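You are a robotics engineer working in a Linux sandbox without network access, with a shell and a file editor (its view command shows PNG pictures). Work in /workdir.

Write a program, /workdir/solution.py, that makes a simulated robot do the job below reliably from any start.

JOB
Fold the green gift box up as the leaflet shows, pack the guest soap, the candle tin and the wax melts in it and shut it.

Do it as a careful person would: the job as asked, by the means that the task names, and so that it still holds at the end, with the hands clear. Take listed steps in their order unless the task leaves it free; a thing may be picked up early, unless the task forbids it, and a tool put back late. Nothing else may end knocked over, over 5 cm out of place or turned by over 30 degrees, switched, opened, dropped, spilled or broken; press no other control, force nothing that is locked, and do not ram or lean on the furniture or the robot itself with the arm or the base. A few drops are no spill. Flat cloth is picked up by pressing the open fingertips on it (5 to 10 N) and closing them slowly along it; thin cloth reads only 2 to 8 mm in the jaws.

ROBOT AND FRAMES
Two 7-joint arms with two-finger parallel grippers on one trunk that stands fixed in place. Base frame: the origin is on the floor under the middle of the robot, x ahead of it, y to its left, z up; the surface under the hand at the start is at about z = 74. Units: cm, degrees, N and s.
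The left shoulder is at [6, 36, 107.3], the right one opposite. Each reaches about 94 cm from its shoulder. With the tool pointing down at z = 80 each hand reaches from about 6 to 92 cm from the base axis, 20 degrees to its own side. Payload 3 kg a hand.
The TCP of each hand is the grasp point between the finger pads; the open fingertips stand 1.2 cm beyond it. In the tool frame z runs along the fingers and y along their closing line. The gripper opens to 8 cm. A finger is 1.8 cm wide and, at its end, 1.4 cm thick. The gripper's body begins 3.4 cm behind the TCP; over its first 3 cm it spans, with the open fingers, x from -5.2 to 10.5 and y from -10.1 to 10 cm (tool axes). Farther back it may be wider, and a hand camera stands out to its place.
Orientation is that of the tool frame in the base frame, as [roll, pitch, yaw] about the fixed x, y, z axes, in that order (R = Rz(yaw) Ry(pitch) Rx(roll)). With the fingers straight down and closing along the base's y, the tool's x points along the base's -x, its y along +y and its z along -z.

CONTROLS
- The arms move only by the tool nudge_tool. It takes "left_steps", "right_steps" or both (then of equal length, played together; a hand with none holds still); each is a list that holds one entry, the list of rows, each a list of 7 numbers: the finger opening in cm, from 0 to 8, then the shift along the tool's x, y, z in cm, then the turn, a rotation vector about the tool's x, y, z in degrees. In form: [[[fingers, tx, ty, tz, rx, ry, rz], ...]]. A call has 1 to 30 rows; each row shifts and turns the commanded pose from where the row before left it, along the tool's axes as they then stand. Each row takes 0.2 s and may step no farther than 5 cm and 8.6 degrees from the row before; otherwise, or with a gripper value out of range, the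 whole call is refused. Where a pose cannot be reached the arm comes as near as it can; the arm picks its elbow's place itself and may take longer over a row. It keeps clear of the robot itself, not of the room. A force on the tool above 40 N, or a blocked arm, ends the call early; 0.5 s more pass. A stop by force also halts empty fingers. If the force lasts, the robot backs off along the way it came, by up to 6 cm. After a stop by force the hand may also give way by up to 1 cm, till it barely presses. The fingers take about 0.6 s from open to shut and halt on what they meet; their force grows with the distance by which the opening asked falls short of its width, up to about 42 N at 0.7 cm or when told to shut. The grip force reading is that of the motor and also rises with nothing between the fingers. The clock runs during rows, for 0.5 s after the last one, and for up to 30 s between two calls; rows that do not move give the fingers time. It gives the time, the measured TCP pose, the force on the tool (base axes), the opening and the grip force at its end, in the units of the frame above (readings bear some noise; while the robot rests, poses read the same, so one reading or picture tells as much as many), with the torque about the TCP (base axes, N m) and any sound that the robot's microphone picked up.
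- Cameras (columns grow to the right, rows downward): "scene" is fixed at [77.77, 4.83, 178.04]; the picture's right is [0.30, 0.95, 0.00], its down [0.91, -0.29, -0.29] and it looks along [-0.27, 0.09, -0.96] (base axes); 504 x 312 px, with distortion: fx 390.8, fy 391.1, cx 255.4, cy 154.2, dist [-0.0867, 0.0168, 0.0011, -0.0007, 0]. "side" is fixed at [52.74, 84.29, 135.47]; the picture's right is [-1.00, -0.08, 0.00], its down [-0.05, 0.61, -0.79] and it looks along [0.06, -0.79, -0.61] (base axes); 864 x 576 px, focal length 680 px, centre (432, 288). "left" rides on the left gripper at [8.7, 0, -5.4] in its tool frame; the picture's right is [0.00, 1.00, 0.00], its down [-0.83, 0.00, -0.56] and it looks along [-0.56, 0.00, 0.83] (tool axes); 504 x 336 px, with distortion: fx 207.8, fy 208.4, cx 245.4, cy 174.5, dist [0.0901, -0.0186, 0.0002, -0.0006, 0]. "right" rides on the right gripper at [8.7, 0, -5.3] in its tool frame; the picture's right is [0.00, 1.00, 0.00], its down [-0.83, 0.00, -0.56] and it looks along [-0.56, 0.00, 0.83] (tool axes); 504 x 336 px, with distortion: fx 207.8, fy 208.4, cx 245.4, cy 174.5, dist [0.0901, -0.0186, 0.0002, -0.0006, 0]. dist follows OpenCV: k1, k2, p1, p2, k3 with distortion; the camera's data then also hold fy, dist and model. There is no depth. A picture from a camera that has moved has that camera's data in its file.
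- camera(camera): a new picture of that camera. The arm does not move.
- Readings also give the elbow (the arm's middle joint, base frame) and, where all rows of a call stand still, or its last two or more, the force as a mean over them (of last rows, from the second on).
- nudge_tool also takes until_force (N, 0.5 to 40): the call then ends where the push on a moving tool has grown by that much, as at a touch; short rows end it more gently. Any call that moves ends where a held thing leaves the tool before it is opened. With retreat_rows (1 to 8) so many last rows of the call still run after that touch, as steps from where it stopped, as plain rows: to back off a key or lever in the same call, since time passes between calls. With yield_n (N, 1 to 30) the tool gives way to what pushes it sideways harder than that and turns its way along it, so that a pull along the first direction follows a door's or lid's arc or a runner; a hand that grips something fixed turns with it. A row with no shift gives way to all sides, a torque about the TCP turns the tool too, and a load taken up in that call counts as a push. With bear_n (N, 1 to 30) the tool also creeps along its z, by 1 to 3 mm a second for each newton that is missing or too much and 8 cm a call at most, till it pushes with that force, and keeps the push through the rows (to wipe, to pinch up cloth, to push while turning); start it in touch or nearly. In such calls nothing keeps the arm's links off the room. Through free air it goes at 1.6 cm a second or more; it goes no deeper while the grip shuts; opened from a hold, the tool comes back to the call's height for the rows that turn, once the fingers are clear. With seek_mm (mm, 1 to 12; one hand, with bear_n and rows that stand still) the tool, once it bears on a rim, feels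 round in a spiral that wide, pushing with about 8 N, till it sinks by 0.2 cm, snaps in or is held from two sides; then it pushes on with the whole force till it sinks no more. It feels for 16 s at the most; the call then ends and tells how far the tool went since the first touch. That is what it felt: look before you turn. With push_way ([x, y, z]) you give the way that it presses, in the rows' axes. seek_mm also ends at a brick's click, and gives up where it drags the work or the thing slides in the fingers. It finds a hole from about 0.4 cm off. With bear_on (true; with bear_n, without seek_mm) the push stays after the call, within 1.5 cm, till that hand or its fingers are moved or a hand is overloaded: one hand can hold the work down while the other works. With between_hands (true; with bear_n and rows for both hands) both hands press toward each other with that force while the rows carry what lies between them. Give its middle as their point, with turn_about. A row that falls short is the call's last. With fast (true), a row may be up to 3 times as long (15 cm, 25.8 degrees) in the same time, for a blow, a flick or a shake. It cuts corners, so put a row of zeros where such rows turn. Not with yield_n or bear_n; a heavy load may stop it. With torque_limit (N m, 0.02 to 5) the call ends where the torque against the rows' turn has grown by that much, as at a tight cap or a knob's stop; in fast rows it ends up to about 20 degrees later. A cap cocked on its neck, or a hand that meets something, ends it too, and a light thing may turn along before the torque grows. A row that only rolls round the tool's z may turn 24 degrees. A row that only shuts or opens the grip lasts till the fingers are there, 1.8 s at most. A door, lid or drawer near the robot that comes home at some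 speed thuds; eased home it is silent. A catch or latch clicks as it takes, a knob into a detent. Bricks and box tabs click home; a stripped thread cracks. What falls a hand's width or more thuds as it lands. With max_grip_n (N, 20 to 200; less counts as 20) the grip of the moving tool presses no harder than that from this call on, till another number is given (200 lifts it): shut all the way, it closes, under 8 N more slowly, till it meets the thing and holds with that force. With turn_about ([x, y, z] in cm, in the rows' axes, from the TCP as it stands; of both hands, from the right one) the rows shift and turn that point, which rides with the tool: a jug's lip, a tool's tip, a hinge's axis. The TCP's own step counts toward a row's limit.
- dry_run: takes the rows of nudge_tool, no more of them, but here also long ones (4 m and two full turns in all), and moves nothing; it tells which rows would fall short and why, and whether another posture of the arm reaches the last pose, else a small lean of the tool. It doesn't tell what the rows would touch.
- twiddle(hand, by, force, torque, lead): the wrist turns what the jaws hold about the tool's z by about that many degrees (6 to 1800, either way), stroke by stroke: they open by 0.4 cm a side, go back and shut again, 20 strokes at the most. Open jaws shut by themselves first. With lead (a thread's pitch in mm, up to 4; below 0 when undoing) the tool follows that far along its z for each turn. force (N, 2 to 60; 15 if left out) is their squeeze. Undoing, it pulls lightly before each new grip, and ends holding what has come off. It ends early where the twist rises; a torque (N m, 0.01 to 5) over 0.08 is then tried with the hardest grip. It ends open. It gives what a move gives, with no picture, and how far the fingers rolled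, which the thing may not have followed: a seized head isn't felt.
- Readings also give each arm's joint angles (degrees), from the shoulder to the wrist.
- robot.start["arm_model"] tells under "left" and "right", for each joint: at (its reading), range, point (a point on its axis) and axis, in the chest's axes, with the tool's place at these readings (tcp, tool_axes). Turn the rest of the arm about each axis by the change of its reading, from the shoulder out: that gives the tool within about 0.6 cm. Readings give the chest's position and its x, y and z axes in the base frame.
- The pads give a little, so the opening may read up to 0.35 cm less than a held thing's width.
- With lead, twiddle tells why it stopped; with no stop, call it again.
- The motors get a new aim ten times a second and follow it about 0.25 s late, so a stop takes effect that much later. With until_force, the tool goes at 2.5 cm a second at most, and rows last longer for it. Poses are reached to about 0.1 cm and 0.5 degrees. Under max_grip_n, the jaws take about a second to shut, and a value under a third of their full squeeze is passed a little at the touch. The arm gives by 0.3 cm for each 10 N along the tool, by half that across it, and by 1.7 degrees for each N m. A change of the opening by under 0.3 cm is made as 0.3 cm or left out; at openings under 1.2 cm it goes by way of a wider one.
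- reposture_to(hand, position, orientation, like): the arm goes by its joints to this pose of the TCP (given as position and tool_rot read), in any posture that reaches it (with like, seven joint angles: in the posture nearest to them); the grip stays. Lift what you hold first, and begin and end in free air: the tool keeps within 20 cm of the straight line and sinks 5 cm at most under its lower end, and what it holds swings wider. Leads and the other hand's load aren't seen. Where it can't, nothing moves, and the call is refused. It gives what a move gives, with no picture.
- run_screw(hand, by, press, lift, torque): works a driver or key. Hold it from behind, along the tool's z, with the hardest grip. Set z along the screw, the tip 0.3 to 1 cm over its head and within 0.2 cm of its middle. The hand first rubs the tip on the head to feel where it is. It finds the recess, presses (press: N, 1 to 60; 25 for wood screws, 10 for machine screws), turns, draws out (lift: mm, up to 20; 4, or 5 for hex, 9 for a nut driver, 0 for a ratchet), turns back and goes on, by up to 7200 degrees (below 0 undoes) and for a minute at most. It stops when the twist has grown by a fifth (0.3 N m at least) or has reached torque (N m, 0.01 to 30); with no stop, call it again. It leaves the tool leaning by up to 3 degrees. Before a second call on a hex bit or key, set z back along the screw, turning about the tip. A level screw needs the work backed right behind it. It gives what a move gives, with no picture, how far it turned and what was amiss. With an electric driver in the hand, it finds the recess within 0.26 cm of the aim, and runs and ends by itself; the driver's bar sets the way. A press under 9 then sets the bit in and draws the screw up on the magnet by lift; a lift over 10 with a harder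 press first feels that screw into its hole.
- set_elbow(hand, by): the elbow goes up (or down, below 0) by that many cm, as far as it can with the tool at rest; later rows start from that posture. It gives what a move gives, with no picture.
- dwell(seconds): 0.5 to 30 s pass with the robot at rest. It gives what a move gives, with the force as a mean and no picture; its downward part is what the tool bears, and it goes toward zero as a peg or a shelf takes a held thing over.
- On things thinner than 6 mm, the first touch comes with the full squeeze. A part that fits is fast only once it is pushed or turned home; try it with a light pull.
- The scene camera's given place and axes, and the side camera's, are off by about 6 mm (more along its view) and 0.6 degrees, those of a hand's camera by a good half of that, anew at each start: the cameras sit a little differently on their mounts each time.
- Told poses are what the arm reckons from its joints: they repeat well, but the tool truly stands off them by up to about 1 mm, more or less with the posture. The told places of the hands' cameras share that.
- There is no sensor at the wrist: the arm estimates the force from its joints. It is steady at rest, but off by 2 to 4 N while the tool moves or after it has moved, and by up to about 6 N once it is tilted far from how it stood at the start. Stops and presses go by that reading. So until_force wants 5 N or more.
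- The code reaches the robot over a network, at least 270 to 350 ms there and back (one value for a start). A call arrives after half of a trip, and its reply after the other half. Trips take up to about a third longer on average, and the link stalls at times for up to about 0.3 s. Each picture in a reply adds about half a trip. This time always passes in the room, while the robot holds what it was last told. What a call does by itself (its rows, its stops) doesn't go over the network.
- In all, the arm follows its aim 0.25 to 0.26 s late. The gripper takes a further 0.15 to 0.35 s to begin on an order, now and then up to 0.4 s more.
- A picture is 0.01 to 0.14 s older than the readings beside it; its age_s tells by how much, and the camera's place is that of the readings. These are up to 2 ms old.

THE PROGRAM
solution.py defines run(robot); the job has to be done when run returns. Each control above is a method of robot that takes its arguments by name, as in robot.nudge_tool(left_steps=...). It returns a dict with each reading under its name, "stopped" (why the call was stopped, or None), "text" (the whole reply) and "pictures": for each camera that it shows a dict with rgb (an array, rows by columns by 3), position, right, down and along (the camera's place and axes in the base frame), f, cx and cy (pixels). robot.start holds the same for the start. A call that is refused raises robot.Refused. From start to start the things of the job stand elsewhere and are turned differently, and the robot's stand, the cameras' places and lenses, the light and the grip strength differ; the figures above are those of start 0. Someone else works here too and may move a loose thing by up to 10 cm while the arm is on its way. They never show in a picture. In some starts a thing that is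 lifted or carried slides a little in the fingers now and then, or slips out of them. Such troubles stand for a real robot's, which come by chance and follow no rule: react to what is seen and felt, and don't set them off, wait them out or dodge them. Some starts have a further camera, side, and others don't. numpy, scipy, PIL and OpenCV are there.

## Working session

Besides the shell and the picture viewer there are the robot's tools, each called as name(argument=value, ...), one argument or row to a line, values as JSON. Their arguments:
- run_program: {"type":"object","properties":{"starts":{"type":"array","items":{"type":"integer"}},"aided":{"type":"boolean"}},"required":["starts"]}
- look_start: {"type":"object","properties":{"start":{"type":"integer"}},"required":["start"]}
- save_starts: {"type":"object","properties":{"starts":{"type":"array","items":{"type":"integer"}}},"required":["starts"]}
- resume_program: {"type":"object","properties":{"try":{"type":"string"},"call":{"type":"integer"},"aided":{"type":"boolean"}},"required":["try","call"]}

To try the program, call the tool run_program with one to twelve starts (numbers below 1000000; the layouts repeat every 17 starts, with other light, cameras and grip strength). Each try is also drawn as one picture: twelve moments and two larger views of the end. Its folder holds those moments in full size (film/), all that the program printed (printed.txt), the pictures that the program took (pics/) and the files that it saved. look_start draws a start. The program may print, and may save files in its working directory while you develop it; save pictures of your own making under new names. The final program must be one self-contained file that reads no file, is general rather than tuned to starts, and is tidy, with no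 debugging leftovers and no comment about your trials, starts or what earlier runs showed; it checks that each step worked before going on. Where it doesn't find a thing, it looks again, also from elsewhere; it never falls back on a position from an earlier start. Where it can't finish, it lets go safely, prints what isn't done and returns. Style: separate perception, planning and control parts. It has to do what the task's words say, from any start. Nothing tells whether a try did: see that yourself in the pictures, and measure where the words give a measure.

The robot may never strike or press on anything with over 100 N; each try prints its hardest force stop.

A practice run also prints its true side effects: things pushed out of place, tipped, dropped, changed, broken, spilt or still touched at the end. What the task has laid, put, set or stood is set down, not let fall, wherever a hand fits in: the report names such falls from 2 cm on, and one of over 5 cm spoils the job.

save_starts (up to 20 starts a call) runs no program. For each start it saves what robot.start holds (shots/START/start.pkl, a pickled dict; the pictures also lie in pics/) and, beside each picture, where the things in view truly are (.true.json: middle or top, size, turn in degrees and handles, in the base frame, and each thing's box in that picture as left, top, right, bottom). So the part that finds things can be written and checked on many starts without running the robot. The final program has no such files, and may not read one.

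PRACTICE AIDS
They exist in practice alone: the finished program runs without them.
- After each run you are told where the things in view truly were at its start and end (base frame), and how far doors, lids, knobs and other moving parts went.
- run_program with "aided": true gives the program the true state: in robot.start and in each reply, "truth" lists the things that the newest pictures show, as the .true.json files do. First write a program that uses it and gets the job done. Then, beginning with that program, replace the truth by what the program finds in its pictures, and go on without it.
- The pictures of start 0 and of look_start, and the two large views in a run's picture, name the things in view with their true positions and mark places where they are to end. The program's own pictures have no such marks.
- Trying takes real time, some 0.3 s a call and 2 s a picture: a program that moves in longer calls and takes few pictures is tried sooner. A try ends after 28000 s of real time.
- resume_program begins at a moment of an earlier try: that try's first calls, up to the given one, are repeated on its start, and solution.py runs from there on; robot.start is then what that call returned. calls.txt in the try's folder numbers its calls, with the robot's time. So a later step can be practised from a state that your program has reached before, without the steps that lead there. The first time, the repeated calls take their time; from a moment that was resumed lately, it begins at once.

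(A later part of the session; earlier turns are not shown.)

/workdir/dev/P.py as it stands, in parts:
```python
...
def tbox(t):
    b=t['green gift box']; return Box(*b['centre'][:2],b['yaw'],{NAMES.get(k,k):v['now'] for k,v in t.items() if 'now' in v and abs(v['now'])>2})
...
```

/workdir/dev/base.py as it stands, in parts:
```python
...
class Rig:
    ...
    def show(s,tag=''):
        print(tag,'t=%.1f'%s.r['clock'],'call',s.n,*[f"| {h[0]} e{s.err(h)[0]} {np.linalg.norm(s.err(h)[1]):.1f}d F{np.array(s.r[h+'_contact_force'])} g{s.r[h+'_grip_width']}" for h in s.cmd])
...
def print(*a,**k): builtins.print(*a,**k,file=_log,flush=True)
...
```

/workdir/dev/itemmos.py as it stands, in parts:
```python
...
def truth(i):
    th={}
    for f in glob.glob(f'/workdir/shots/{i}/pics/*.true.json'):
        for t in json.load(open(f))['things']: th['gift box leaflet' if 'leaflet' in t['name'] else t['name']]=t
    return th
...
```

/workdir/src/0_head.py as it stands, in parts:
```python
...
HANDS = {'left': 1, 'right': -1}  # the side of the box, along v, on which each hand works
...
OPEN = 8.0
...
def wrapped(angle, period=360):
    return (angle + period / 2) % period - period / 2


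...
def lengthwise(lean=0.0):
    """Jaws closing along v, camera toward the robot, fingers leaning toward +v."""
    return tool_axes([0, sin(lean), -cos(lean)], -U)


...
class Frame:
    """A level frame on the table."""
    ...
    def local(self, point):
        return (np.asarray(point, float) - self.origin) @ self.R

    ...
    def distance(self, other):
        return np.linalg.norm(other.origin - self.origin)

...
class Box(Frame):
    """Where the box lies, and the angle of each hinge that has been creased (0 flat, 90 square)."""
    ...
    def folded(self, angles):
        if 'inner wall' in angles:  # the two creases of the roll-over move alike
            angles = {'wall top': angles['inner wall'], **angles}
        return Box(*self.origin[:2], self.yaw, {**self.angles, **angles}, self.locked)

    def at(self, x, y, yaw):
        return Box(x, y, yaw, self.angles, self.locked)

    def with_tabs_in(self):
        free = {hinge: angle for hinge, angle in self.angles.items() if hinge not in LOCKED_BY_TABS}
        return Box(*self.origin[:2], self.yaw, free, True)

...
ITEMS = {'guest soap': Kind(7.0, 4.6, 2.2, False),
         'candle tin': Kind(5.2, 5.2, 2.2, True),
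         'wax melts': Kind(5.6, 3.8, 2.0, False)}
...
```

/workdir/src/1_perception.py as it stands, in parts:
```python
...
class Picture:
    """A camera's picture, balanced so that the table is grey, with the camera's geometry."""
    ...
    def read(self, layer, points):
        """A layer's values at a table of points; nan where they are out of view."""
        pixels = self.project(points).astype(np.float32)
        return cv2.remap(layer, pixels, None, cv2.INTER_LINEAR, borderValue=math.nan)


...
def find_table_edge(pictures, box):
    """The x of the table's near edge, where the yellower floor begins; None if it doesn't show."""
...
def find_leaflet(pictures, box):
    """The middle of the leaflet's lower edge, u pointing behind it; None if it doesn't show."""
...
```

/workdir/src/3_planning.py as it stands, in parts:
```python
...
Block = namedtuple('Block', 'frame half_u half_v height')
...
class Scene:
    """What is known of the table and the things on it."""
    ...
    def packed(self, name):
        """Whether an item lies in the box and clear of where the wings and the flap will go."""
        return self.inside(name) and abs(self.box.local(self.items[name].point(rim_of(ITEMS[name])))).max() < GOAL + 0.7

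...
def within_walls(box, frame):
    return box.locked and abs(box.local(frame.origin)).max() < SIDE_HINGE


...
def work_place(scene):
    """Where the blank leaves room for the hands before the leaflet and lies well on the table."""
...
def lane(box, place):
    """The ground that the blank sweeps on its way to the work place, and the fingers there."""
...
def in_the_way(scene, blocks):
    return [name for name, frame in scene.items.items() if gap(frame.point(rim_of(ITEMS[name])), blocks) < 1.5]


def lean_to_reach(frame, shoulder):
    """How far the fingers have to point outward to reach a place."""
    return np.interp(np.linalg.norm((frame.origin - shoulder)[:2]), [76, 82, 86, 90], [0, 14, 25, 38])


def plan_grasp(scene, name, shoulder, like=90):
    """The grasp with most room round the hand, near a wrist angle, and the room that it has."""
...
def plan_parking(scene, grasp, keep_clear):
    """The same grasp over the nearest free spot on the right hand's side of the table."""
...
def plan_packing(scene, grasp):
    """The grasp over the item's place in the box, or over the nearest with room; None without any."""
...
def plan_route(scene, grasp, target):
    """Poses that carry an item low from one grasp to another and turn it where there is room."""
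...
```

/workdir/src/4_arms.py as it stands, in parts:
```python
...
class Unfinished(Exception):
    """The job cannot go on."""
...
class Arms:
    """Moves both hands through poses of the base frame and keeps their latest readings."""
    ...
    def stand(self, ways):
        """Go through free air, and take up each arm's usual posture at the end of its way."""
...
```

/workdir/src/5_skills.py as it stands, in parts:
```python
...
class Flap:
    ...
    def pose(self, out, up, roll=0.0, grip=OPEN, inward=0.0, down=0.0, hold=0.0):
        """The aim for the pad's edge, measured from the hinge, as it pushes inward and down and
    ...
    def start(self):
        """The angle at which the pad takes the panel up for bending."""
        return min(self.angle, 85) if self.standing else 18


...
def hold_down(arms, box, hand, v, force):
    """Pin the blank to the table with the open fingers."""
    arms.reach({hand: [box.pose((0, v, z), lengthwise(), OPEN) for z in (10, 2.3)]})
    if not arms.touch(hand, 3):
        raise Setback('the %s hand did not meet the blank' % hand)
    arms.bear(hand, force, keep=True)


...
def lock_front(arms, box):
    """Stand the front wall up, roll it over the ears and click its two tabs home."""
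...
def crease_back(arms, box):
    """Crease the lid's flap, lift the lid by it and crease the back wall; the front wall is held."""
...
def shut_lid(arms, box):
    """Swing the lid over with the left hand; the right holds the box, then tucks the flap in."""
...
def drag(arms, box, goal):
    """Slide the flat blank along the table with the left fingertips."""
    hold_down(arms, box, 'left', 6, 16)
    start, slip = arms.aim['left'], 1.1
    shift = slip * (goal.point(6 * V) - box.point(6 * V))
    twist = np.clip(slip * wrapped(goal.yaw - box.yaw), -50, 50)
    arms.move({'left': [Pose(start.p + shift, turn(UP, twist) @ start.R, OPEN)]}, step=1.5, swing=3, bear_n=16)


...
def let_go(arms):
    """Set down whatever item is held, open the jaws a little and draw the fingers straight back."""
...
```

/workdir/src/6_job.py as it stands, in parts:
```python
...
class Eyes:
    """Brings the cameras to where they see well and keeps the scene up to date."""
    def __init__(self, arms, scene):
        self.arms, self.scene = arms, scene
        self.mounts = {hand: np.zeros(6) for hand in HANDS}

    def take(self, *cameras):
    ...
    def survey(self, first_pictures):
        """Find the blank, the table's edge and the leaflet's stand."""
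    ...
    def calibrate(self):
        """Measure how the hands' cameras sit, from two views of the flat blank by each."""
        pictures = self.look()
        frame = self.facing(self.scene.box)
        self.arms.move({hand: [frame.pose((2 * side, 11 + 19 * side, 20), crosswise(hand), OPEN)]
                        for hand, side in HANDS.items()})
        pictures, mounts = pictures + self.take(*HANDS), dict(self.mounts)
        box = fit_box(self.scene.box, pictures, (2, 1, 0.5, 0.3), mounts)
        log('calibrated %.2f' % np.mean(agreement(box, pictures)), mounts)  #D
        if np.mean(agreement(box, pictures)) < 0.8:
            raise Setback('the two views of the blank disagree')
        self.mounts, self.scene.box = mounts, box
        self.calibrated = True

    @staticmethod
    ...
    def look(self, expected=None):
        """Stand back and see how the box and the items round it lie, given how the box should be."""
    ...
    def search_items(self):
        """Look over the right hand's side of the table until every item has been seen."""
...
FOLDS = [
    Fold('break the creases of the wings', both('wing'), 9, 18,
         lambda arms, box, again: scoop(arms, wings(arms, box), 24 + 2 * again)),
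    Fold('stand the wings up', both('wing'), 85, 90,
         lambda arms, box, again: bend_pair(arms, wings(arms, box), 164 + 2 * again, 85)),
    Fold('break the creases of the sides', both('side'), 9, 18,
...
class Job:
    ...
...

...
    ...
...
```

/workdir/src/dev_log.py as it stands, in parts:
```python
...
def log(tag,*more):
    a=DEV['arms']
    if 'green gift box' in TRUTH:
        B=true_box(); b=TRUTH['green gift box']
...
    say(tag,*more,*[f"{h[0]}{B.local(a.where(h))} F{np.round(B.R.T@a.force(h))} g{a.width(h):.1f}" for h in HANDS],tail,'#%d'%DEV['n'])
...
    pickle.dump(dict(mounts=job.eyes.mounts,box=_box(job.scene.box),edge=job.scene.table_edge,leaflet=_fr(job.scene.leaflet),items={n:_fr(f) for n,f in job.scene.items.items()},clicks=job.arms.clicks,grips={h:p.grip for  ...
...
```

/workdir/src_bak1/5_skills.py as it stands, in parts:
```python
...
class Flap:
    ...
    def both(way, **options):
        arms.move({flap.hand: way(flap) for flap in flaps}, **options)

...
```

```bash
    Fold('break the creases of the flap and the inner wall', ['flap', 'inner wall'], 5, 14,
         lambda arms, box, again: scoop(arms, ends(arms, box), 24 + 2 * again)),
    Fold('crease the front wall', ['front wall'], 20, 39,
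         lambda arms, box, again: raise_front(arms, box))]


class Job:
    """Does the steps in turn, and repeats each until the cameras show that it has worked."""

    def __init__(self, robot):
        self.robot, self.arms, self.scene = robot, Arms(robot), Scene()
        self.eyes = Eyes(self.arms, self.scene)
        self.eyes.calibrated = False
        self.shoulder = self.arms.linkage['right'].points[0]
        self.to_do = ['fold the box', *('pack the ' + name for name in ITEMS), 'shut the box']

    def do(self):
        scene = self.scene
        self.eyes.survey(self.robot.start['pictures'])
        self.repeat('measure the cameras', lambda: self.eyes.calibrated, lambda again: self.eyes.calibrate())
        place = work_place(scene)
        self.repeat('bring the blank within reach', lambda: self.lies_at(place), lambda again: self.fetch_blank(place), 5)
        for fold in FOLDS:
            self.repeat(fold.what, lambda: all(scene.box[hinge] >= fold.least for hinge in fold.hinges),
                        lambda again: self.fold(fold, again))
        self.repeat('lock the front wall', lambda: scene.box.locked, lambda again: self.lock_front())
        self.repeat('crease the back wall', lambda: scene.box['back wall'] >= 20, lambda again: self.crease_back())
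        self.to_do.pop(0)
        self.repeat('pack the box', lambda: all(map(scene.packed, ITEMS)), lambda again: self.pack_next(), 12)
        self.repeat('shut the box', self.is_shut, lambda again: self.shut())
        self.to_do.clear()

    def repeat(self, what, done, attempt, tries=3):
        for again in range(tries):
            if done():
                return
            stage(self, what, again)  #D
            try:
                attempt(again)
            except (Setback, self.robot.Refused) as setback:
                print('Trying to %s: %s' % (what, setback))
                log('SETBACK ' + str(setback)[:100])  #D
                self.recover()
        if not done():
            raise Unfinished('could not ' + what)

    def recover(self):
        let_go(self.arms)
        self.eyes.look()

    def lies_at(self, place):
        return place.distance(self.scene.box) < 2 and abs(wrapped(self.scene.box.yaw - place.yaw)) < 4

    def is_shut(self):
        box = self.scene.box
        return box['back wall'] + box['lid'] >= 174 and box['flap'] > 70

    def fetch_blank(self, place):
        self.clear(lane(self.scene.box, place))
        frame = self.eyes.facing(self.scene.box)
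        stand_back(self.arms, frame, {'left': frame.pose((0, 14, 20), lengthwise(), OPEN),
                                      'right': Frame(place.origin[0], -28, 0).pose((0, 0, OVER_ALL), LOOKING, OPEN)})
        drag(self.arms, self.scene.box, place)
        self.scene.box = self.scene.box.at(*place.origin[:2], place.yaw)
        self.eyes.look()

    def fold(self, fold, again):
        self.clear(lane(self.scene.box, self.scene.box))
        box = self.scene.box
        self.work(lambda: fold.action(self.arms, box, again), box.folded(dict.fromkeys(fold.hinges, fold.usual)))

    def work(self, action, expected):
        """Do something to the box, and look at it afterwards whatever came of it."""
        try:
            action()
        except (Setback, self.robot.Refused) as setback:
            print('Setback: %s' % setback)
            log('SETBACK ' + str(setback)[:100])  #D
            let_go(self.arms)
        self.eyes.look(expected)

    def lock_front(self):
        box = self.scene.box
        self.work(lambda: lock_front(self.arms, box), box.with_tabs_in())

    def crease_back(self):
        box = self.scene.box
        self.work(lambda: crease_back(self.arms, box), box.folded({'back wall': 33, 'flap': 61}))

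    def shut(self):
        box = self.scene.box
        self.work(lambda: shut_lid(self.arms, box), box.folded({'back wall': 88, 'lid': 92, 'flap': 88}))

    def clear(self, blocks):
        """Move the items that lie within some blocks aside."""
        self.eyes.search_items()
        names = in_the_way(self.scene, blocks)
        for _ in range(len(ITEMS) + 1):
            names = in_the_way(self.scene, blocks)
            if not names:
                break
            self.park(max(names, key=self.room), blocks)
        else:
            raise Setback('the items are still in the way')
        self.eyes.look() if self.arms.where('right')[2] < TABLE + 15 or abs(self.scene.box.local(self.arms.where('right'))[1] + 12) > 3 else None

    def room(self, name):
        return plan_grasp(self.scene, name, self.shoulder)[1]

    def park(self, name, keep_clear):
        self.move_item(name, lambda grasp: plan_parking(self.scene, grasp, keep_clear))

    def pack_next(self):
        """Put the next item in the box, or first move it or its neighbour to where it can be taken."""
        scene = self.scene
        self.eyes.search_items()
        name = next(name for name in ITEMS if not scene.packed(name))
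        if name not in scene.items:
            raise Setback('the %s is nowhere to be seen' % name)
        frame, keep_clear = scene.items[name], [Block(scene.box, 12, 16, 9)]
        beside = [other for other, at in scene.items.items()
                  if other != name and at.distance(frame) < 10 and not scene.inside(other)]
        if lean_to_reach(frame, self.shoulder):
            self.park(name, keep_clear)
        elif beside and self.room(name) < 0.4:
            self.park(max(beside + [name], key=self.room), keep_clear)
        else:
            self.move_item(name, lambda grasp: plan_packing(scene, grasp))
        self.eyes.look()

    def move_item(self, name, plan_target):
        arms, scene = self.arms, self.scene
        grasp = self.close_in(name)
        target = plan_target(grasp)
        if target is None:
            raise Setback('there is no room for the %s' % name)
        route = plan_route(scene, grasp, target)
        floor, new_floor = (CARD * within_walls(scene.box, hold.spot) for hold in (grasp, target))
        pick(arms, grasp, floor)
        del scene.items[name]
        try:
            carry(arms, name, route)
            put(arms, target, new_floor)
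        except Setback:
            if holds(arms, name):
                carry(arms, name, [arms.aim['right']._replace(p=np.r_[arms.aim['right'].p[:2], route[-1].p[2]])] + route[::-1])
                put(arms, grasp, floor)
            raise
        scene.items[name] = target.spot

    def close_in(self, name):
        """Come down over an item, looking at it on the way; returns the grasp for it."""
        scene = self.scene
        grasp, _ = plan_grasp(scene, name, self.shoulder)
        for z in (16, 8, 8, 8):
            hover(self.arms, grasp, z)
            self.eyes.note_items(*self.eyes.take('right'))
            if name not in scene.items:
                raise Setback('the %s is no longer there' % name)
            before, (grasp, _) = grasp, plan_grasp(scene, name, self.shoulder, grasp.spot.yaw)
            if z == 8 and grasp.spot.distance(before.spot) < 1 and abs(grasp.spot.yaw - before.spot.yaw) < 16:
                hover(self.arms, grasp, z)
                return grasp
        raise Setback('the %s does not keep still' % name)


def run(robot):
    job = Job(robot)
    try:
        job.do()
        print('The box is folded, packed and shut.')
    except (Unfinished, Setback, robot.Refused) as trouble:
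        print('Stopped: %s. Not done: %s.' % (trouble, ', '.join(job.to_do)))
E
cat > src/dev_log.py.new <<'E'


import builtins, pickle, time, traceback
np.set_printoptions(precision=2, suppress=True, linewidth=200)
_f=open('log.txt','w'); TRUTH={}; DEV={'n':0,'arms':None,'job':None,'pics':[]}
NAMES={'right side':'far side','left side':'near side','lid flap':'flap','right lid wing':'far wing','left lid wing':'near wing','right front ear':'far front ear','left front ear':'near front ear','right back ear':'far back ear','left back ear':'near back ear'}
def _ab(k): return ''.join(w[0] for w in k.split()).upper().replace('FW','Fw' if k=='far wing' else 'FW').replace('NW','Nw')
def _note(r):
    t=r.get('truth')
    if t:
        for x in (t['things'] if isinstance(t,dict) else t):
            k=x['name'].replace('green gift box ',''); TRUTH[NAMES.get(k,k)]=dict(x,n=DEV['n'])
def true_box():
    b=TRUTH['green gift box']; return Box(b['centre'][0],b['centre'][1],b['yaw'],{k:v['now'] for k,v in TRUTH.items() if 'now' in v and abs(v['now'])>2})
def say(*a): builtins.print(*a,file=_f,flush=True)
def _ang(d): return ' '.join('%s=%.0f'%(_ab(k),v) for k,v in sorted(d.items()) if abs(v)>0.4)
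def log(tag,*more):
    a=DEV['arms']
    if 'green gift box' in TRUTH:
        B=true_box(); b=TRUTH['green gift box']
        tail=_ang({k:v['now'] for k,v in TRUTH.items() if 'now' in v and v['n']==DEV['n']})+f" {b['centre'][:2]} {b['yaw']} {b['tilt']}"
    else: B=DEV['job'].scene.box or Frame(0,0,0); tail=''
    say(tag,*more,*[f"{h[0]}{B.local(a.where(h))} F{np.round(B.R.T@a.force(h))} g{a.width(h):.1f}" for h in HANDS],tail,'#%d'%DEV['n'])
def seen(box,pics):
    t=''
    if 'green gift box' in TRUTH:
        T=true_box(); t='err %s %.1f '%((box.origin-T.origin)[:2],box.yaw-T.yaw)+_ang({k:box[k]-v['now'] for k,v in TRUTH.items() if 'now' in v and v['n']>=DEV['n']-2 and abs(box[k]-v['now'])>4})
    say('SEEN %.2f'%np.mean(agreement(box,pics)),box.origin[:2],'%.1f'%box.yaw,'LOCKED'*box.locked,_ang(box.angles),t,'#%d'%DEV['n'])
def seen_items(scene,sightings):
    o=[]
    for n,f in scene.items.items():
        t=TRUTH.get(n); e='' if not t else ' e%.1f/%.0f'%(np.hypot(*(f.origin-t['centre'])[:2]),0 if ITEMS[n].round else wrapped(f.yaw-t['yaw'],180))
        o.append('%s%s%s %.0f%s'%(n[0],'*'*(n in sightings),scene.box.local(f.origin)[:2] if scene.inside(n) else f.origin[:2],f.yaw,e))
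    say('ITEMS',*o,'#%d'%DEV['n'])
def stage(job,what,again):
    say('==',what,again,'#%d'%DEV['n'],'t=%.0f'%job.arms.readings['clock'])
    pickle.dump(dict(mounts=job.eyes.mounts,box=_box(job.scene.box),edge=job.scene.table_edge,leaflet=_fr(job.scene.leaflet),items={n:_fr(f) for n,f in job.scene.items.items()},clicks=job.arms.clicks,grips={h:p.grip for h,p in job.arms.aim.items()}),open('state%d.pkl'%DEV['n'],'wb'))
def _fr(f): return (*map(float,f.origin[:2]),f.yaw)
def _box(b): return (*_fr(b),{k:float(v) for k,v in b.angles.items()},b.locked)
class Spy:
    def __init__(s,robot):
        s._r=robot; s.start=dict(robot.start); s.Refused=robot.Refused; s.elbow=0
        if 'arm_model' not in s.start: s.start.update(MODEL)
        _note(s.start)
    def __getattr__(s,name):
        def call(**k):
            r=getattr(s._r,name)(**k); DEV['n']+=1; old={n:TRUTH[n]['centre'] for n in (*ITEMS,'green gift box') if n in TRUTH}; _note(r)
            for n,c in old.items():
                d=np.array(TRUTH[n]['centre'])-c
                if np.linalg.norm(d)>2 and min(np.linalg.norm(DEV['arms'].where(h)-c) for h in HANDS)>9: say('MOVED',n,d,'#%d'%DEV['n'])
            if r.get('stopped') and 'as was asked' not in r['stopped']: say('STOP',r['stopped'][:200],'#%d'%DEV['n'])
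            if r.get('heard'): say('HEARD',r['heard'],'#%d'%DEV['n'])
            e=r.get('right_elbow')
            if e and e[1]<-45 and e[1]<s.elbow-2: say('ELBOW',e,'#%d'%DEV['n'])
            if e: s.elbow=e[1]
            if name=='camera': pickle.dump(dict(camera=k['camera'],data=r['pictures'][k['camera']],truth={k:dict(v) for k,v in TRUTH.items()}),open('pic%d.pkl'%DEV['n'],'wb'))
            return r
        return call
_nud=Arms._nudge
def _n(s,paths,options):
    st=_nud(s,paths,options)
    for h in paths:
        if np.linalg.norm(s.pose(h).p-s.aim[h].p)>0.8 and np.linalg.norm(s.force(h))<8: say('OFF',h,s.pose(h).p-s.aim[h].p,np.array(s.joints(h)).round(),'#%d'%DEV['n'])
    if st and 'out of reach' in st: say('SHORT',st[:200],'#%d'%DEV['n'])
    return st
Arms._nudge=_n
_job=Job.__init__
def _j(s,robot):
    _job(s,robot); DEV['job']=s; DEV['arms']=s.arms
    if STATE:
        c=s.scene; c.box=Box(*STATE['box']); c.table_edge=STATE['edge']; c.leaflet=Frame(*STATE['leaflet']); c.items={n:Frame(*f) for n,f in STATE['items'].items()}
        s.eyes.mounts={h:np.array(m) for h,m in STATE['mounts'].items()}; s.eyes.calibrated=STATE['cal']; s.arms.clicks=STATE['clicks']; s.eyes.survey=lambda *a:None
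        for h,g in STATE['grips'].items(): s.arms.aim[h]=s.arms.aim[h]._replace(grip=g)
        if c.box.angles: s.lies_at=lambda p:True
Job.__init__=_j
_run=run
def run(robot):
    t=time.time()
    try: _run(Spy(robot))
    except Exception: say(traceback.format_exc()); raise
    log('END t=%.0f real=%.0f'%(DEV['arms'].readings['clock'],time.time()-t))
E
grep '^MODEL=' src/dev_log.py >> src/dev_log.py.new; mv src/dev_log.py.new src/dev_log.py
cat > build.sh <<'E'
# sh build.sh [run-number call] [extra file]: dev build, optionally with the state saved at that call
cd /workdir
cat src/0_head.py src/1_perception.py src/3_planning.py src/4_arms.py src/5_skills.py src/6_job.py src/dev_log.py > solution.py
python3 - "$@" >> solution.py <<'P'
import sys,glob,pickle
a=sys.argv[1:]
if len(a)>=2:
    s=pickle.load(open(glob.glob('runs/%s_*/state%s.pkl'%(a[0],a[1]))[0],'rb'))
    s['mounts']={h:m.tolist() for h,m in s['mounts'].items()}; s['cal']=any(s['mounts']['left']); s['edge']=float(s['edge']); s['grips']={h:float(g) for h,g in s['grips'].items()}
    print('STATE=%r'%s)
else: print('STATE=None')
if len(a)%2: print(open(a[-1]).read())
P
python3 -m py_compile solution.py
E
sh build.sh; python3 -m pyflakes solution.py 2>&1 | head
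```

```text
python3.13: No module named pyflakes
```

```bash
cd /workdir && python3 - <<'E'
s=open('src/6_job.py').read()
i=s.index('class Job:'); j=s.index('    def room(self')
s=s[:i]+'''class Job:
    """Does the steps in turn, and repeats each until the cameras show that it has worked."""

    def __init__(self, robot):
        self.robot, self.arms, self.scene = robot, Arms(robot), Scene()
        self.eyes = Eyes(self.arms, self.scene)
        self.shoulder = self.arms.linkage['right'].points[0]

    def do(self):
        self.prepare()
        self.fold()
        self.pack()
        self.shut()

    def not_done(self):
        scene = self.scene
        steps = [('fold the box', scene.box and scene.box.locked and scene.box['back wall'] >= 20),
                 *(('pack the ' + name, scene.packed(name)) for name in ITEMS),
                 ('shut the box', scene.box and self.is_shut())]
        return [step for step, done in steps if not done]

    def attempt(self, action):
        """Tells whether an action ran to its end; if it didn't, the hands have let go."""
        try:
            action()
            return True
        except (Setback, self.robot.Refused) as setback:
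            print('Setback: %s' % setback)
            log('SETBACK ' + str(setback)[:100])  #D
            let_go(self.arms)
            return False

    def repeat(self, what, done, action, expected=lambda: None, tries=3):
        """Act and look, until the step is done; expected gives the box as the action should leave it."""
        for again in range(tries):
            if done():
                return
            stage(self, what, again)  #D
            self.attempt(lambda: action(again))
            if not self.attempt(lambda: self.eyes.look(expected())):
                self.eyes.look(expected())
        if not done():
            raise Unfinished('could not ' + what)

    def prepare(self):
        """Find everything, and slide the blank to where both hands can work on it."""
        scene, eyes = self.scene, self.eyes
        eyes.survey(self.robot.start['pictures'])
        self.repeat('measure how the cameras sit', lambda: eyes.calibrated, lambda _: eyes.calibrate())
        place = work_place(scene)

        def slide(_):
            self.clear(lambda: lane(scene.box, place))
            drag(self.arms, scene.box, place)

        self.repeat('bring the blank within reach',
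                    lambda: scene.box.angles or place.distance(scene.box) < 2 and abs(wrapped(scene.box.yaw - place.yaw)) < 4,
                    slide, lambda: scene.box.at(*place.origin[:2], place.yaw), tries=5)

    def fold(self):
        arms, scene = self.arms, self.scene
        for fold in FOLDS:
            def action(again):
                self.clear(lambda: lane(scene.box, scene.box))
                fold.action(arms, scene.box, again)

            self.repeat(fold.what, lambda: all(scene.box[hinge] >= fold.least for hinge in fold.hinges), action,
                        lambda: scene.box.folded(dict.fromkeys(fold.hinges, fold.usual)))
        self.repeat('lock the front wall', lambda: scene.box.locked, lambda _: lock_front(arms, scene.box),
                    lambda: scene.box.with_tabs_in() if arms.clicks >= 2 else
                    scene.box.folded(dict.fromkeys(['front wall', 'inner wall', *both('side')], 88)))
        self.repeat('crease the back wall', lambda: scene.box['back wall'] >= 20, lambda _: crease_back(arms, scene.box),
                    lambda: scene.box.folded({'back wall': 33, 'flap': 61}))

    def pack(self):
        self.repeat('pack the box', lambda: all(map(self.scene.packed, ITEMS)), lambda _: self.pack_next(), tries=12)

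    def shut(self):
        self.repeat('shut the lid', self.is_shut, lambda _: shut_lid(self.arms, self.scene.box),
                    lambda: self.scene.box.folded({'back wall': 88, 'lid': 92, 'flap': 88}))

    def is_shut(self):
        box = self.scene.box
        return box['back wall'] + box['lid'] >= 174 and box['flap'] > 70

    def clear(self, ground):
        """Move aside the items that lie on some ground, which is given as a function."""
        scene = self.scene

        def park_all(_):
            self.eyes.search_items()
            for name in sorted(in_the_way(scene, ground()), key=self.room, reverse=True):
                if name in scene.items:
                    self.park(name, ground())

        self.repeat('find the items and clear them out of the way',
                    lambda: len(scene.items) == len(ITEMS) and not in_the_way(scene, ground()), park_all, tries=5)

'''+s[j:]
s=s.replace('''            self.move_item(name, lambda grasp: plan_packing(scene, grasp))
        self.eyes.look()
''','''            self.move_item(name, lambda grasp: plan_packing(scene, grasp))
''')
s=s.replace('''        self.mounts = {hand: np.zeros(6) for hand in HANDS}
''','''        self.mounts, self.calibrated = {hand: np.zeros(6) for hand in HANDS}, False
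''')
s=s.replace('''        self.mounts, self.scene.box = mounts, box
        self.calibrated = True
''','''        self.mounts, self.calibrated, self.scene.box = mounts, True, box
''')
s=s.replace('''        print('Stopped: %s. Not done: %s.' % (trouble, ', '.join(job.to_do)))
''','''        print('Stopped: %s. Not done: %s.' % (trouble, ', '.join(job.not_done())))
        log('STOPPED %s' % trouble)  #D
''')
open('src/6_job.py','w').write(s)
s=open('src/5_skills.py').read()
s=s.replace('''    hold_down(arms, box, 'left', 6, 16)
''','''    aside = Frame(goal.origin[0], min(goal.origin[1], box.origin[1]) - 28, 0)
    arms.stand({'right': [aside.pose((0, 0, 22), lengthwise(), OPEN)]})
    hold_down(arms, box, 'left', 6, 16)
''')
open('src/5_skills.py','w').write(s)
s=open('src/dev_log.py').read()
s=s.replace("        if c.box.angles: s.lies_at=lambda p:True\n","")
open('src/dev_log.py','w').write(s)
E
cat > dev/S.py <<'E'
from P import *
exec(''.join(open('/workdir/src/%s.py'%f).read() for f in ('3_planning','4_arms','5_skills','6_job')))
E
cat > dev/t_plan.py <<'E'
from S import *
sh=np.array([6,-36,107.3])
for i in map(int,sys.argv[1:]) if sys.argv[1:] else range(17):
    s=pickle.load(open(f'/workdir/shots/{i}/start.pkl','rb')); th={**truth((i+17)%34),**truth(i)}
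    pics=[Picture(c,s['pictures'][c]) for c in ('scene','left','right')]
    c=Scene(); c.box=tbox(th); c.table_edge=find_table_edge(pics,c.box); c.leaflet=find_leaflet(pics,c.box)
    c.items={n:Frame(*th[n]['centre'][:2],th[n]['yaw']) for n in ITEMS}
    place=work_place(c); o=[i,c.table_edge,place.origin[0]]; t0=time.time()
    def mv(n,f):
        g,room=plan_grasp(c,n,sh); t=f(g); r=plan_route(c,g,t); L=sum(np.linalg.norm(a.p-b.p) for a,b in zip(r,r[1:]))
        o.append('%s r%.1f y%.0f->%s y%.0f L%.0f|'%(n[0],room,g.spot.yaw,(c.box.local(t.spot.origin) if within_walls(c.box,t.spot) else t.spot.origin)[:2].round(1),t.spot.yaw,L)); c.items[n]=t.spot
    bl=lane(c.box,place)
    for n in sorted(in_the_way(c,bl),key=lambda n:plan_grasp(c,n,sh)[1],reverse=True): mv(n,lambda g:plan_parking(c,g,bl))
    o.append('LEFT %s'%in_the_way(c,bl) if in_the_way(c,bl) else '#')
    c.box=Box(place.origin[0]+1,place.origin[1],6,{'back wall':33},True)
    for n in ITEMS:
        if lean_to_reach(c.items[n],sh): mv(n,lambda g:plan_parking(c,g,[Block(c.box,12,16,9)]))
        mv(n,lambda g:plan_packing(c,g))
    print(*o,all(map(c.packed,ITEMS)),'%.1fs'%(time.time()-t0))
E
cd dev; python3 t_plan.py
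```

```text
0 36.15 47.65 g r1.4 y162->[ 70.2 -20. ] y162 L11| c r1.4 y90->[ 50.2 -24. ] y90 L4| # g r1.4 y162->[2.1 3. ] y96 L42| c r1.4 y90->[ 0.  -3.8] y96 L29| w r1.4 y178->[-3.7  2.3] y186 L44| True 0.9s
1 35.05 51.05 g r1.4 y46->[ 42. -25.] y46 L9| # g r1.4 y46->[2.1 3. ] y96 L42| c r1.4 y75->[ 0.  -3.8] y96 L33| w r1.4 y150->[-3.7  2.3] y186 L51| True 0.8s
2 29.75 47.5 c r1.4 y90->[ 68.8 -20. ] y90 L8| w r1.4 y150->[ 52.8 -24. ] y150 L8| g r1.4 y120->[ 41.8 -25. ] y120 L7| # g r1.4 y120->[2.1 3. ] y96 L41| c r1.4 y90->[ 0.  -3.8] y96 L36| w r1.4 y150->[-3.7  2.3] y186 L37| True 0.9s
3 40.349999999999994 56.349999999999994 g r1.4 y123->[ 47.3 -25. ] y123 L9| # g r1.4 y123->[2.1 3. ] y96 L42| c r1.4 y90->[ 0.  -3.8] y96 L40| w r1.4 y179->[-3.7  2.3] y186 L35| True 0.7s
4 31.25 49.0 g r1.4 y70->[ 66.2 -25. ] y70 L3| # g r1.4 y70->[2.1 3. ] y96 L42| c r1.4 y90->[ 0.  -3.8] y96 L42| w r1.4 y177->[-3.7  2.3] y186 L37| True 0.8s
5 35.15 51.15 g r1.4 y158->[ 45.2 -24. ] y158 L7| w r1.4 y165->[ 63.2 -24. ] y165 L3| # g r1.4 y158->[2.1 3. ] y96 L40| c r1.4 y90->[ 0.  -3.8] y96 L33| w r1.4 y165->[-3.7  2.3] y186 L40| True 0.8s
6 34.75 50.25 g r1.4 y154->[ 55.8 -32. ] y154 L15| # g r1.4 y154->[2.1 3. ] y96 L45| c r1.4 y90->[ 0.  -3.8] y96 L44| w r1.4 y111->[-3.7  2.3] y186 L44| True 0.7s
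7 41.55 53.05 g r1.4 y101->[ 62.6 -25. ] y101 L4| w r1.4 y21->[ 72.6 -32. ] y21 L25| # g r1.4 y101->[2.1 3. ] y96 L38| c r1.4 y90->[ 0.  -3.8] y96 L38| w r1.4 y21->[-3.7  2.3] y6 L51| True 0.8s
8 44.65 60.65 c r1.4 y90->[ 52.6 -23. ] y90 L9| w r1.4 y52->[ 66.6 -25. ] y52 L4| # g r1.4 y96->[ 72.6 -35. ] y96 L25| g r1.4 y96->[2.1 3. ] y96 L49| c r1.4 y90->[ 0.  -3.8] y96 L32| w r1.4 y52->[-3.7  2.3] y6 L38| True 0.7s
9 45.05 60.55 c r1.4 y90->[ 70. -38.] y90 L20| # g r0.6 y88->[2.1 3. ] y96 L39| c r1.4 y60->[ 0.  -3.8] y96 L44| w r1.4 y153->[-3.7  2.3] y186 L41| True 0.7s
10 40.150000000000006 56.150000000000006 g r1.4 y102->[ 52.2 -25. ] y102 L4| c r1.4 y90->[ 60.2 -33. ] y90 L35| # g r1.4 y102->[2.1 3. ] y96 L40| c r1.4 y90->[ 0.  -3.8] y96 L39| w r1.4 y92->[-3.7  2.3] y6 L38| True 0.8s
11 39.05 55.05 w r1.4 y165->[ 59. -24.] y165 L20| # g r1.4 y116->[2.1 3. ] y96 L42| c r1.4 y30->[ 72. -21.] y30 L18| c r1.4 y90->[ 0.  -3.8] y96 L33| w r1.4 y165->[-3.7  2.3] y186 L36| True 0.8s
12 31.15 46.5 g r1.4 y165->[ 59.2 -24. ] y165 L8| c r1.4 y120->[ 43.2 -23. ] y120 L12| w r1.4 y106->[ 38.2 -33. ] y106 L24| # g r1.4 y165->[2.1 3. ] y96 L38| c r1.4 y90->[ 0.  -3.8] y96 L30| w r1.4 y106->[-3.7  2.3] y186 L45| True 0.6s
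13 30.15 41.5 c r1.4 y90->[ 61.2 -22. ] y90 L9| # g r1.4 y124->[2.1 3. ] y96 L36| c r1.4 y90->[ 0.  -3.8] y96 L36| w r1.4 y172->[-3.7  2.3] y186 L51| True 0.7s
14 35.15 49.15 c r1.4 y90->[ 44.2 -28. ] y90 L5| # g r1.4 y10->[2.1 3. ] y96 L46| c r1.4 y90->[ 0.  -3.8] y96 L35| w r1.4 y76->[-3.7  2.3] y6 L45| True 0.5s
15 44.650000000000006 60.650000000000006 g r1.4 y77->[ 63.6 -25. ] y77 L13| # g r1.4 y77->[2.1 3. ] y96 L38| c r1.4 y90->[ 0.  -3.8] y96 L40| w r1.4 y90->[ 72.6 -20. ] y90 L8| w r1.4 y90->[-3.7  2.3] y6 L37| True 0.5s
16 44.650000000000006 60.650000000000006 # g r1.4 y53->[2.1 3. ] y96 L40| c r1.4 y15->[ 72.6 -28. ] y15 L16| c r1.4 y90->[ 0.  -3.8] y96 L36| w r1.4 y161->[-3.7  2.3] y186 L51| True 0.5s
```

```bash
cd /workdir && sh build.sh && cat > show.sh <<'E'
# sh show.sh run [regex]: lines of a run's log
d=$(ls -d /workdir/runs/$1_*); echo $d
grep -E "${2:-^(==|SEEN|ITEMS|STOP|SETB|MOVED|HEARD|OFF|SHORT|ELBOW|REFUSED|END|Trace|calib|  |[A-Za-z]*Error)}" $d/log.txt | sed -E 's/\. /,/g; s/  +/ /g; s/\[ /[/g; s/\.\]/]/g; s/ \]/]/g' | cut -c1-${3:-200}
E
```

```text
(no output)
```

run_program(
  starts=[6,13,8],
  aided=true,
)

```text
start 6: the program ran to its end; ended at 129 s after 62 calls; force stops 0; side effects: none; picture: runs/081_start6/film.png
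truly, at the start (base frame, cm): green gift box middle [58.0, -5.0, 74.1], turned -2.0 degrees; guest soap middle [44.0, -22.3, 75.1], turned -26.0 degrees; green gift box inside top [58.0, -4.8, 74.3], turned -2.0 degrees; candle tin middle [64.4, -35.8, 75.1], turned -15.0 degrees; wax melts middle [46.7, -32.6, 75.0], turned 111.0 degrees; green gift box back wall middle [58.5, 6.2, 74.1], turned to -0.0 degrees (shut 90.0, open 0.0); green gift box right back ear middle [69.1, 5.7, 74.1], turned to 0.0 degrees (shut 90.0, open 0.0); green gift box right side middle [68.7, -5.4, 74.1], turned to -0.0 degrees (shut 90.0, open 0.0); green gift box lid middle [58.9, 16.8, 74.1], turned to 0.0 degrees (shut 90.0, open 0.0); green gift box left back ear middle [47.8, 6.6, 74.1], turned to 0.0 degrees (shut 90.0, open 0.0); green gift box right lid wing middle [68.6, 16.7, 74.1], turned to 0.0 degrees (shut 90.0, open 0.0); green gift box left side middle [47.4, -4.5, 74.1], turned to -0.0 degrees (shut 90.0, open 0.0); green gift box left lid wing middle [49.3, 17.6, 74.1], turned to 0.0 degrees (shut 90.0, open 0.0); green gift box front wall middle [57.5, -16.2, 74.1], turned to -0.0 degrees (shut 90.0, open 0.0); gift box leaflet middle [89.5, 11.9, 87.3], turned -103.0 degrees; green gift box right front ear middle [68.2, -16.7, 74.1], turned to -0.0 degrees (shut 90.0, open 0.0)
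truly, at the end (base frame, cm): green gift box middle [58.0, -5.0, 74.1], turned -2.0 degrees; guest soap middle [44.0, -22.3, 75.1], turned -26.0 degrees; green gift box inside top [58.0, -4.8, 74.3], turned -2.0 degrees; candle tin middle [64.4, -35.8, 75.1], turned -15.0 degrees; wax melts middle [46.7, -32.6, 75.0], turned 111.0 degrees; green gift box front wall middle [57.5, -16.2, 74.1], turned to -0.0 degrees (shut 90.0, open 0.0); green gift box lid middle [58.9, 16.8, 74.1], turned to 0.0 degrees (shut 90.0, open 0.0); green gift box wall top middle [57.4, -19.0, 74.1], turned to -0.0 degrees (shut 90.0, open 0.0); green gift box inner wall middle [57.3, -21.8, 74.1], turned to 0.0 degrees (shut 90.0, open 0.0); green gift box left lid wing middle [49.3, 17.6, 74.1], turned to 0.0 degrees (shut 90.0, open 0.0); green gift box left front ear middle [46.9, -15.8, 74.1], turned to -0.0 degrees (shut 90.0, open 0.0); green gift box lid flap middle [59.4, 27.0, 74.1], turned to 0.0 degrees (shut 90.0, open 0.0); green gift box back wall middle [58.5, 6.2, 74.1], turned to -0.0 degrees (shut 90.0, open 0.0); green gift box right lid wing middle [68.6, 16.7, 74.1], turned to 0.0 degrees (shut 90.0, open 0.0); green gift box right front ear middle [68.2, -16.7, 74.1], turned to -0.0 degrees (shut 90.0, open 0.0); green gift box left back ear middle [47.8, 6.6, 74.1], turned to 0.0 degrees (shut 90.0, open 0.0)
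truly, parts that move: green gift box back wall turns from 90 (shut) to 0 (open) degrees: -0 at the start, -0 to -0 on the way, -0 at the end; green gift box right back ear turns from 90 (shut) to 0 (open) degrees: 0 at the start, 0 to 0 on the way, 0 at the end; green gift box right side turns from 90 (shut) to 0 (open) degrees: -0 at the start, -0 to -0 on the way, -0 at the end; green gift box lid turns from 90 (shut) to 0 (open) degrees: 0 at the start, 0 to 0 on the way, 0 at the end; green gift box left back ear turns from 90 (shut) to 0 (open) degrees: 0 at the start, 0 to 0 on the way, 0 at the end; green gift box right lid wing turns from 90 (shut) to 0 (open) degrees: 0 at the start, 0 to 0 on the way, 0 at the end; green gift box left side turns from 90 (shut) to 0 (open) degrees: -0 at the start, -0 to -0 on the way, -0 at the end; green gift box left lid wing turns from 90 (shut) to 0 (open) degrees: 0 at the start, 0 to 0 on the way, 0 at the end
Setback: stopped in row 17 (right hand): the arm was blocked (forearm on something outside); the commanded pose is now the measured one
Setback: the guest soap is no longer there
Setback: stopped in row 16 (right hand): the arm was blocked (forearm on something outside); the commanded pose is now the measured one
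Setback: the guest soap is no longer there
Setback: stopped in row 17 (right hand): the arm was blocked (forearm on something outside); the commanded pose is now the measured one
Stopped: could not find the items and clear them out of the way. Not done: fold the box, pack the guest soap, pack the candle tin, pack the wax melts, shut the box.

start 13: the program ran to its end; ended at 90 s after 53 calls; force stops 0; side effects: none; picture: runs/081_start13/film.png
truly, at the start (base frame, cm): green gift box middle [46.4, 10.0, 74.1], turned -7.0 degrees; guest soap middle [43.7, -23.3, 75.1], turned 124.0 degrees; green gift box inside top [46.5, 10.1, 74.3], turned -7.0 degrees; candle tin middle [57.9, -13.5, 75.1], turned 131.0 degrees; wax melts middle [70.6, -15.6, 75.0], turned 172.0 degrees; green gift box back wall middle [47.8, 21.1, 74.1], turned to -0.0 degrees (shut 90.0, open 0.0); green gift box right back ear middle [58.4, 19.7, 74.1], turned to 0.0 degrees (shut 90.0, open 0.0); green gift box right side middle [57.0, 8.7, 74.1], turned to -0.0 degrees (shut 90.0, open 0.0); green gift box left back ear middle [37.3, 22.3, 74.1], turned to 0.0 degrees (shut 90.0, open 0.0); green gift box left side middle [35.9, 11.3, 74.1], turned to -0.0 degrees (shut 90.0, open 0.0); green gift box lid middle [49.1, 31.6, 74.1], turned to 0.0 degrees (shut 90.0, open 0.0); green gift box right lid wing middle [58.7, 30.8, 74.1], turned to 0.0 degrees (shut 90.0, open 0.0); green gift box front wall middle [45.1, -1.1, 74.1], turned to -0.0 degrees (shut 90.0, open 0.0); green gift box right front ear middle [55.6, -2.5, 74.1], turned to -0.0 degrees (shut 90.0, open 0.0); green gift box inner wall middle [44.4, -6.7, 74.1], turned to 0.0 degrees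 (shut 90.0, open 0.0); green gift box wall top middle [44.7, -3.9, 74.1], turned to -0.0 degrees (shut 90.0, open 0.0)
truly, at the end (base frame, cm): green gift box middle [46.4, 10.0, 74.1], turned -7.0 degrees; guest soap middle [43.7, -23.3, 75.1], turned 124.0 degrees; green gift box inside top [46.5, 10.1, 74.3], turned -7.0 degrees; candle tin middle [58.4, -22.0, 75.1], turned 128.0 degrees; wax melts middle [70.6, -15.6, 75.0], turned 172.0 degrees; green gift box lid middle [49.1, 31.6, 74.1], turned to 0.0 degrees (shut 90.0, open 0.0); green gift box front wall middle [45.1, -1.1, 74.1], turned to -0.0 degrees (shut 90.0, open 0.0); green gift box wall top middle [44.7, -3.9, 74.1], turned to -0.0 degrees (shut 90.0, open 0.0); green gift box inner wall middle [44.4, -6.7, 74.1], turned to 0.0 degrees (shut 90.0, open 0.0); green gift box left lid wing middle [39.6, 33.1, 74.1], turned to 0.0 degrees (shut 90.0, open 0.0); green gift box left front ear middle [34.5, 0.1, 74.1], turned to -0.0 degrees (shut 90.0, open 0.0); green gift box lid flap middle [50.4, 41.7, 74.1], turned to 0.0 degrees (shut 90.0, open 0.0); green gift box back wall middle [47.8, 21.1, 74.1], turned to -0.0 degrees (shut 90.0, open 0.0); green gift box right lid wing middle [58.7, 30.8, 74.1], turned to 0.0 degrees (shut 90.0, open 0.0); green gift box right front ear middle [55.6, -2.5, 74.1], turned to -0.0 degrees (shut 90.0, open 0.0); green gift box left back ear middle [37.3, 22.3, 74.1], turned to 0.0 degrees (shut 90.0, open 0.0)
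truly, parts that move: green gift box back wall turns from 90 (shut) to 0 (open) degrees: -0 at the start, -0 to -0 on the way, -0 at the end; green gift box right back ear turns from 90 (shut) to 0 (open) degrees: 0 at the start, 0 to 0 on the way, 0 at the end; green gift box right side turns from 90 (shut) to 0 (open) degrees: -0 at the start, -0 to -0 on the way, -0 at the end; green gift box left back ear turns from 90 (shut) to 0 (open) degrees: 0 at the start, 0 to 0 on the way, 0 at the end; green gift box left side turns from 90 (shut) to 0 (open) degrees: -0 at the start, -0 to -0 on the way, -0 at the end; green gift box lid turns from 90 (shut) to 0 (open) degrees: 0 at the start, 0 to 0 on the way, 0 at the end; green gift box right lid wing turns from 90 (shut) to 0 (open) degrees: 0 at the start, 0 to 0 on the way, 0 at the end; green gift box front wall turns from 90 (shut) to 0 (open) degrees: -0 at the start, -0 to -0 on the way, -0 at the end
Setback: stopped in row 7 (right hand): the arm was blocked (forearm on something outside); the commanded pose is now the measured one
Setback: stopped in row 7 (right hand): the arm was blocked (forearm on something outside); the commanded pose is now the measured one
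Setback: stopped in row 7 (right hand): the arm was blocked (forearm on something outside); the commanded pose is now the measured one
Setback: the candle tin is no longer there
Setback: stopped in row 7 (right hand): the arm was blocked (forearm on something outside); the commanded pose is now the measured one
Stopped: could not find the items and clear them out of the way. Not done: fold the box, pack the guest soap, pack the candle tin, pack the wax melts, shut the box.

start 8: the program ran to its end; ended at 139 s after 82 calls; force stops 0; side effects: none; picture: runs/081_start8/film.png
truly, at the start (base frame, cm): green gift box middle [61.9, 11.9, 74.1], turned -6.0 degrees; guest soap middle [81.9, -11.3, 75.1], turned 96.0 degrees; green gift box inside top [61.9, 12.1, 74.3], turned -6.0 degrees; candle tin middle [52.3, -14.1, 75.1], turned -71.0 degrees; wax melts middle [67.1, -20.7, 75.0], turned -128.0 degrees; green gift box back wall middle [63.1, 23.1, 74.1], turned to -0.0 degrees (shut 90.0, open 0.0); green gift box lid middle [64.2, 33.6, 74.1], turned to 0.0 degrees (shut 90.0, open 0.0); green gift box right back ear middle [73.7, 21.9, 74.1], turned to 0.0 degrees (shut 90.0, open 0.0); green gift box right lid wing middle [73.8, 33.0, 74.1], turned to 0.0 degrees (shut 90.0, open 0.0); green gift box left back ear middle [52.5, 24.1, 74.1], turned to 0.0 degrees (shut 90.0, open 0.0); green gift box left lid wing middle [54.7, 35.0, 74.1], turned to 0.0 degrees (shut 90.0, open 0.0); green gift box lid flap middle [65.3, 43.8, 74.1], turned to 0.0 degrees (shut 90.0, open 0.0); green gift box right side middle [72.5, 10.8, 74.1], turned to 0.0 degrees (shut 90.0, open 0.0); green gift box left side middle [51.3, 13.1, 74.1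], turned to 0.0 degrees (shut 90.0, open 0.0); green gift box inner wall middle [60.1, -4.8, 74.1], turned to 0.0 degrees (shut 90.0, open 0.0); green gift box wall top middle [60.4, -2.0, 74.1], turned to -0.0 degrees (shut 90.0, open 0.0)
truly, at the end (base frame, cm): green gift box middle [61.9, 11.9, 74.1], turned -6.0 degrees; guest soap middle [81.9, -11.3, 75.1], turned 96.0 degrees; green gift box inside top [61.9, 12.1, 74.3], turned -6.0 degrees; candle tin middle [52.5, -19.9, 75.1], turned -71.0 degrees; wax melts middle [67.1, -20.7, 75.0], turned -128.0 degrees; green gift box lid middle [64.2, 33.6, 74.1], turned to 0.0 degrees (shut 90.0, open 0.0); green gift box front wall middle [60.7, 0.8, 74.1], turned to -0.0 degrees (shut 90.0, open 0.0); green gift box wall top middle [60.4, -2.0, 74.1], turned to -0.0 degrees (shut 90.0, open 0.0); green gift box inner wall middle [60.1, -4.8, 74.1], turned to 0.0 degrees (shut 90.0, open 0.0); green gift box left lid wing middle [54.7, 35.0, 74.1], turned to 0.0 degrees (shut 90.0, open 0.0); green gift box left front ear middle [50.1, 1.9, 74.1], turned to -0.0 degrees (shut 90.0, open 0.0); green gift box lid flap middle [65.3, 43.8, 74.1], turned to 0.0 degrees (shut 90.0, open 0.0); green gift box back wall middle [63.1, 23.1, 74.1], turned to -0.0 degrees (shut 90.0, open 0.0); green gift box right lid wing middle [73.8, 33.0, 74.1], turned to 0.0 degrees (shut 90.0, open 0.0); green gift box right front ear middle [71.3, -0.4, 74.1], turned to -0.0 degrees (shut 90.0, open 0.0); green gift box left back ear middle [52.5, 24.1, 74.1], turned to 0.0 degrees (shut 90.0, open 0.0)
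truly, parts that move: green gift box back wall turns from 90 (shut) to 0 (open) degrees: -0 at the start, -0 to -0 on the way, -0 at the end; green gift box lid turns from 90 (shut) to 0 (open) degrees: 0 at the start, 0 to 0 on the way, 0 at the end; green gift box right back ear turns from 90 (shut) to 0 (open) degrees: 0 at the start, 0 to 0 on the way, 0 at the end; green gift box right lid wing turns from 90 (shut) to 0 (open) degrees: 0 at the start, 0 to 0 on the way, 0 at the end; green gift box left back ear turns from 90 (shut) to 0 (open) degrees: 0 at the start, 0 to 0 on the way, 0 at the end; green gift box left lid wing turns from 90 (shut) to 0 (open) degrees: 0 at the start, 0 to 0 on the way, 0 at the end; green gift box lid flap turns from 90 (shut) to 0 (open) degrees: 0 at the start, 0 to 0 on the way, 0 at the end; green gift box right side turns from 90 (shut) to 0 (open) degrees: 0 at the start, 0 to 0 on the way, 0 at the end
Setback: stopped in row 2 (right hand): the arm was blocked; the commanded pose is now the measured one
Setback: the wax melts is no longer there
Setback: the wax melts is no longer there
Setback: the wax melts is no longer there
Setback: the wax melts is no longer there
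Stopped: could not find the items and clear them out of the way. Not done: fold the box, pack the guest soap, pack the candle tin, pack the wax melts, shut the box.
```

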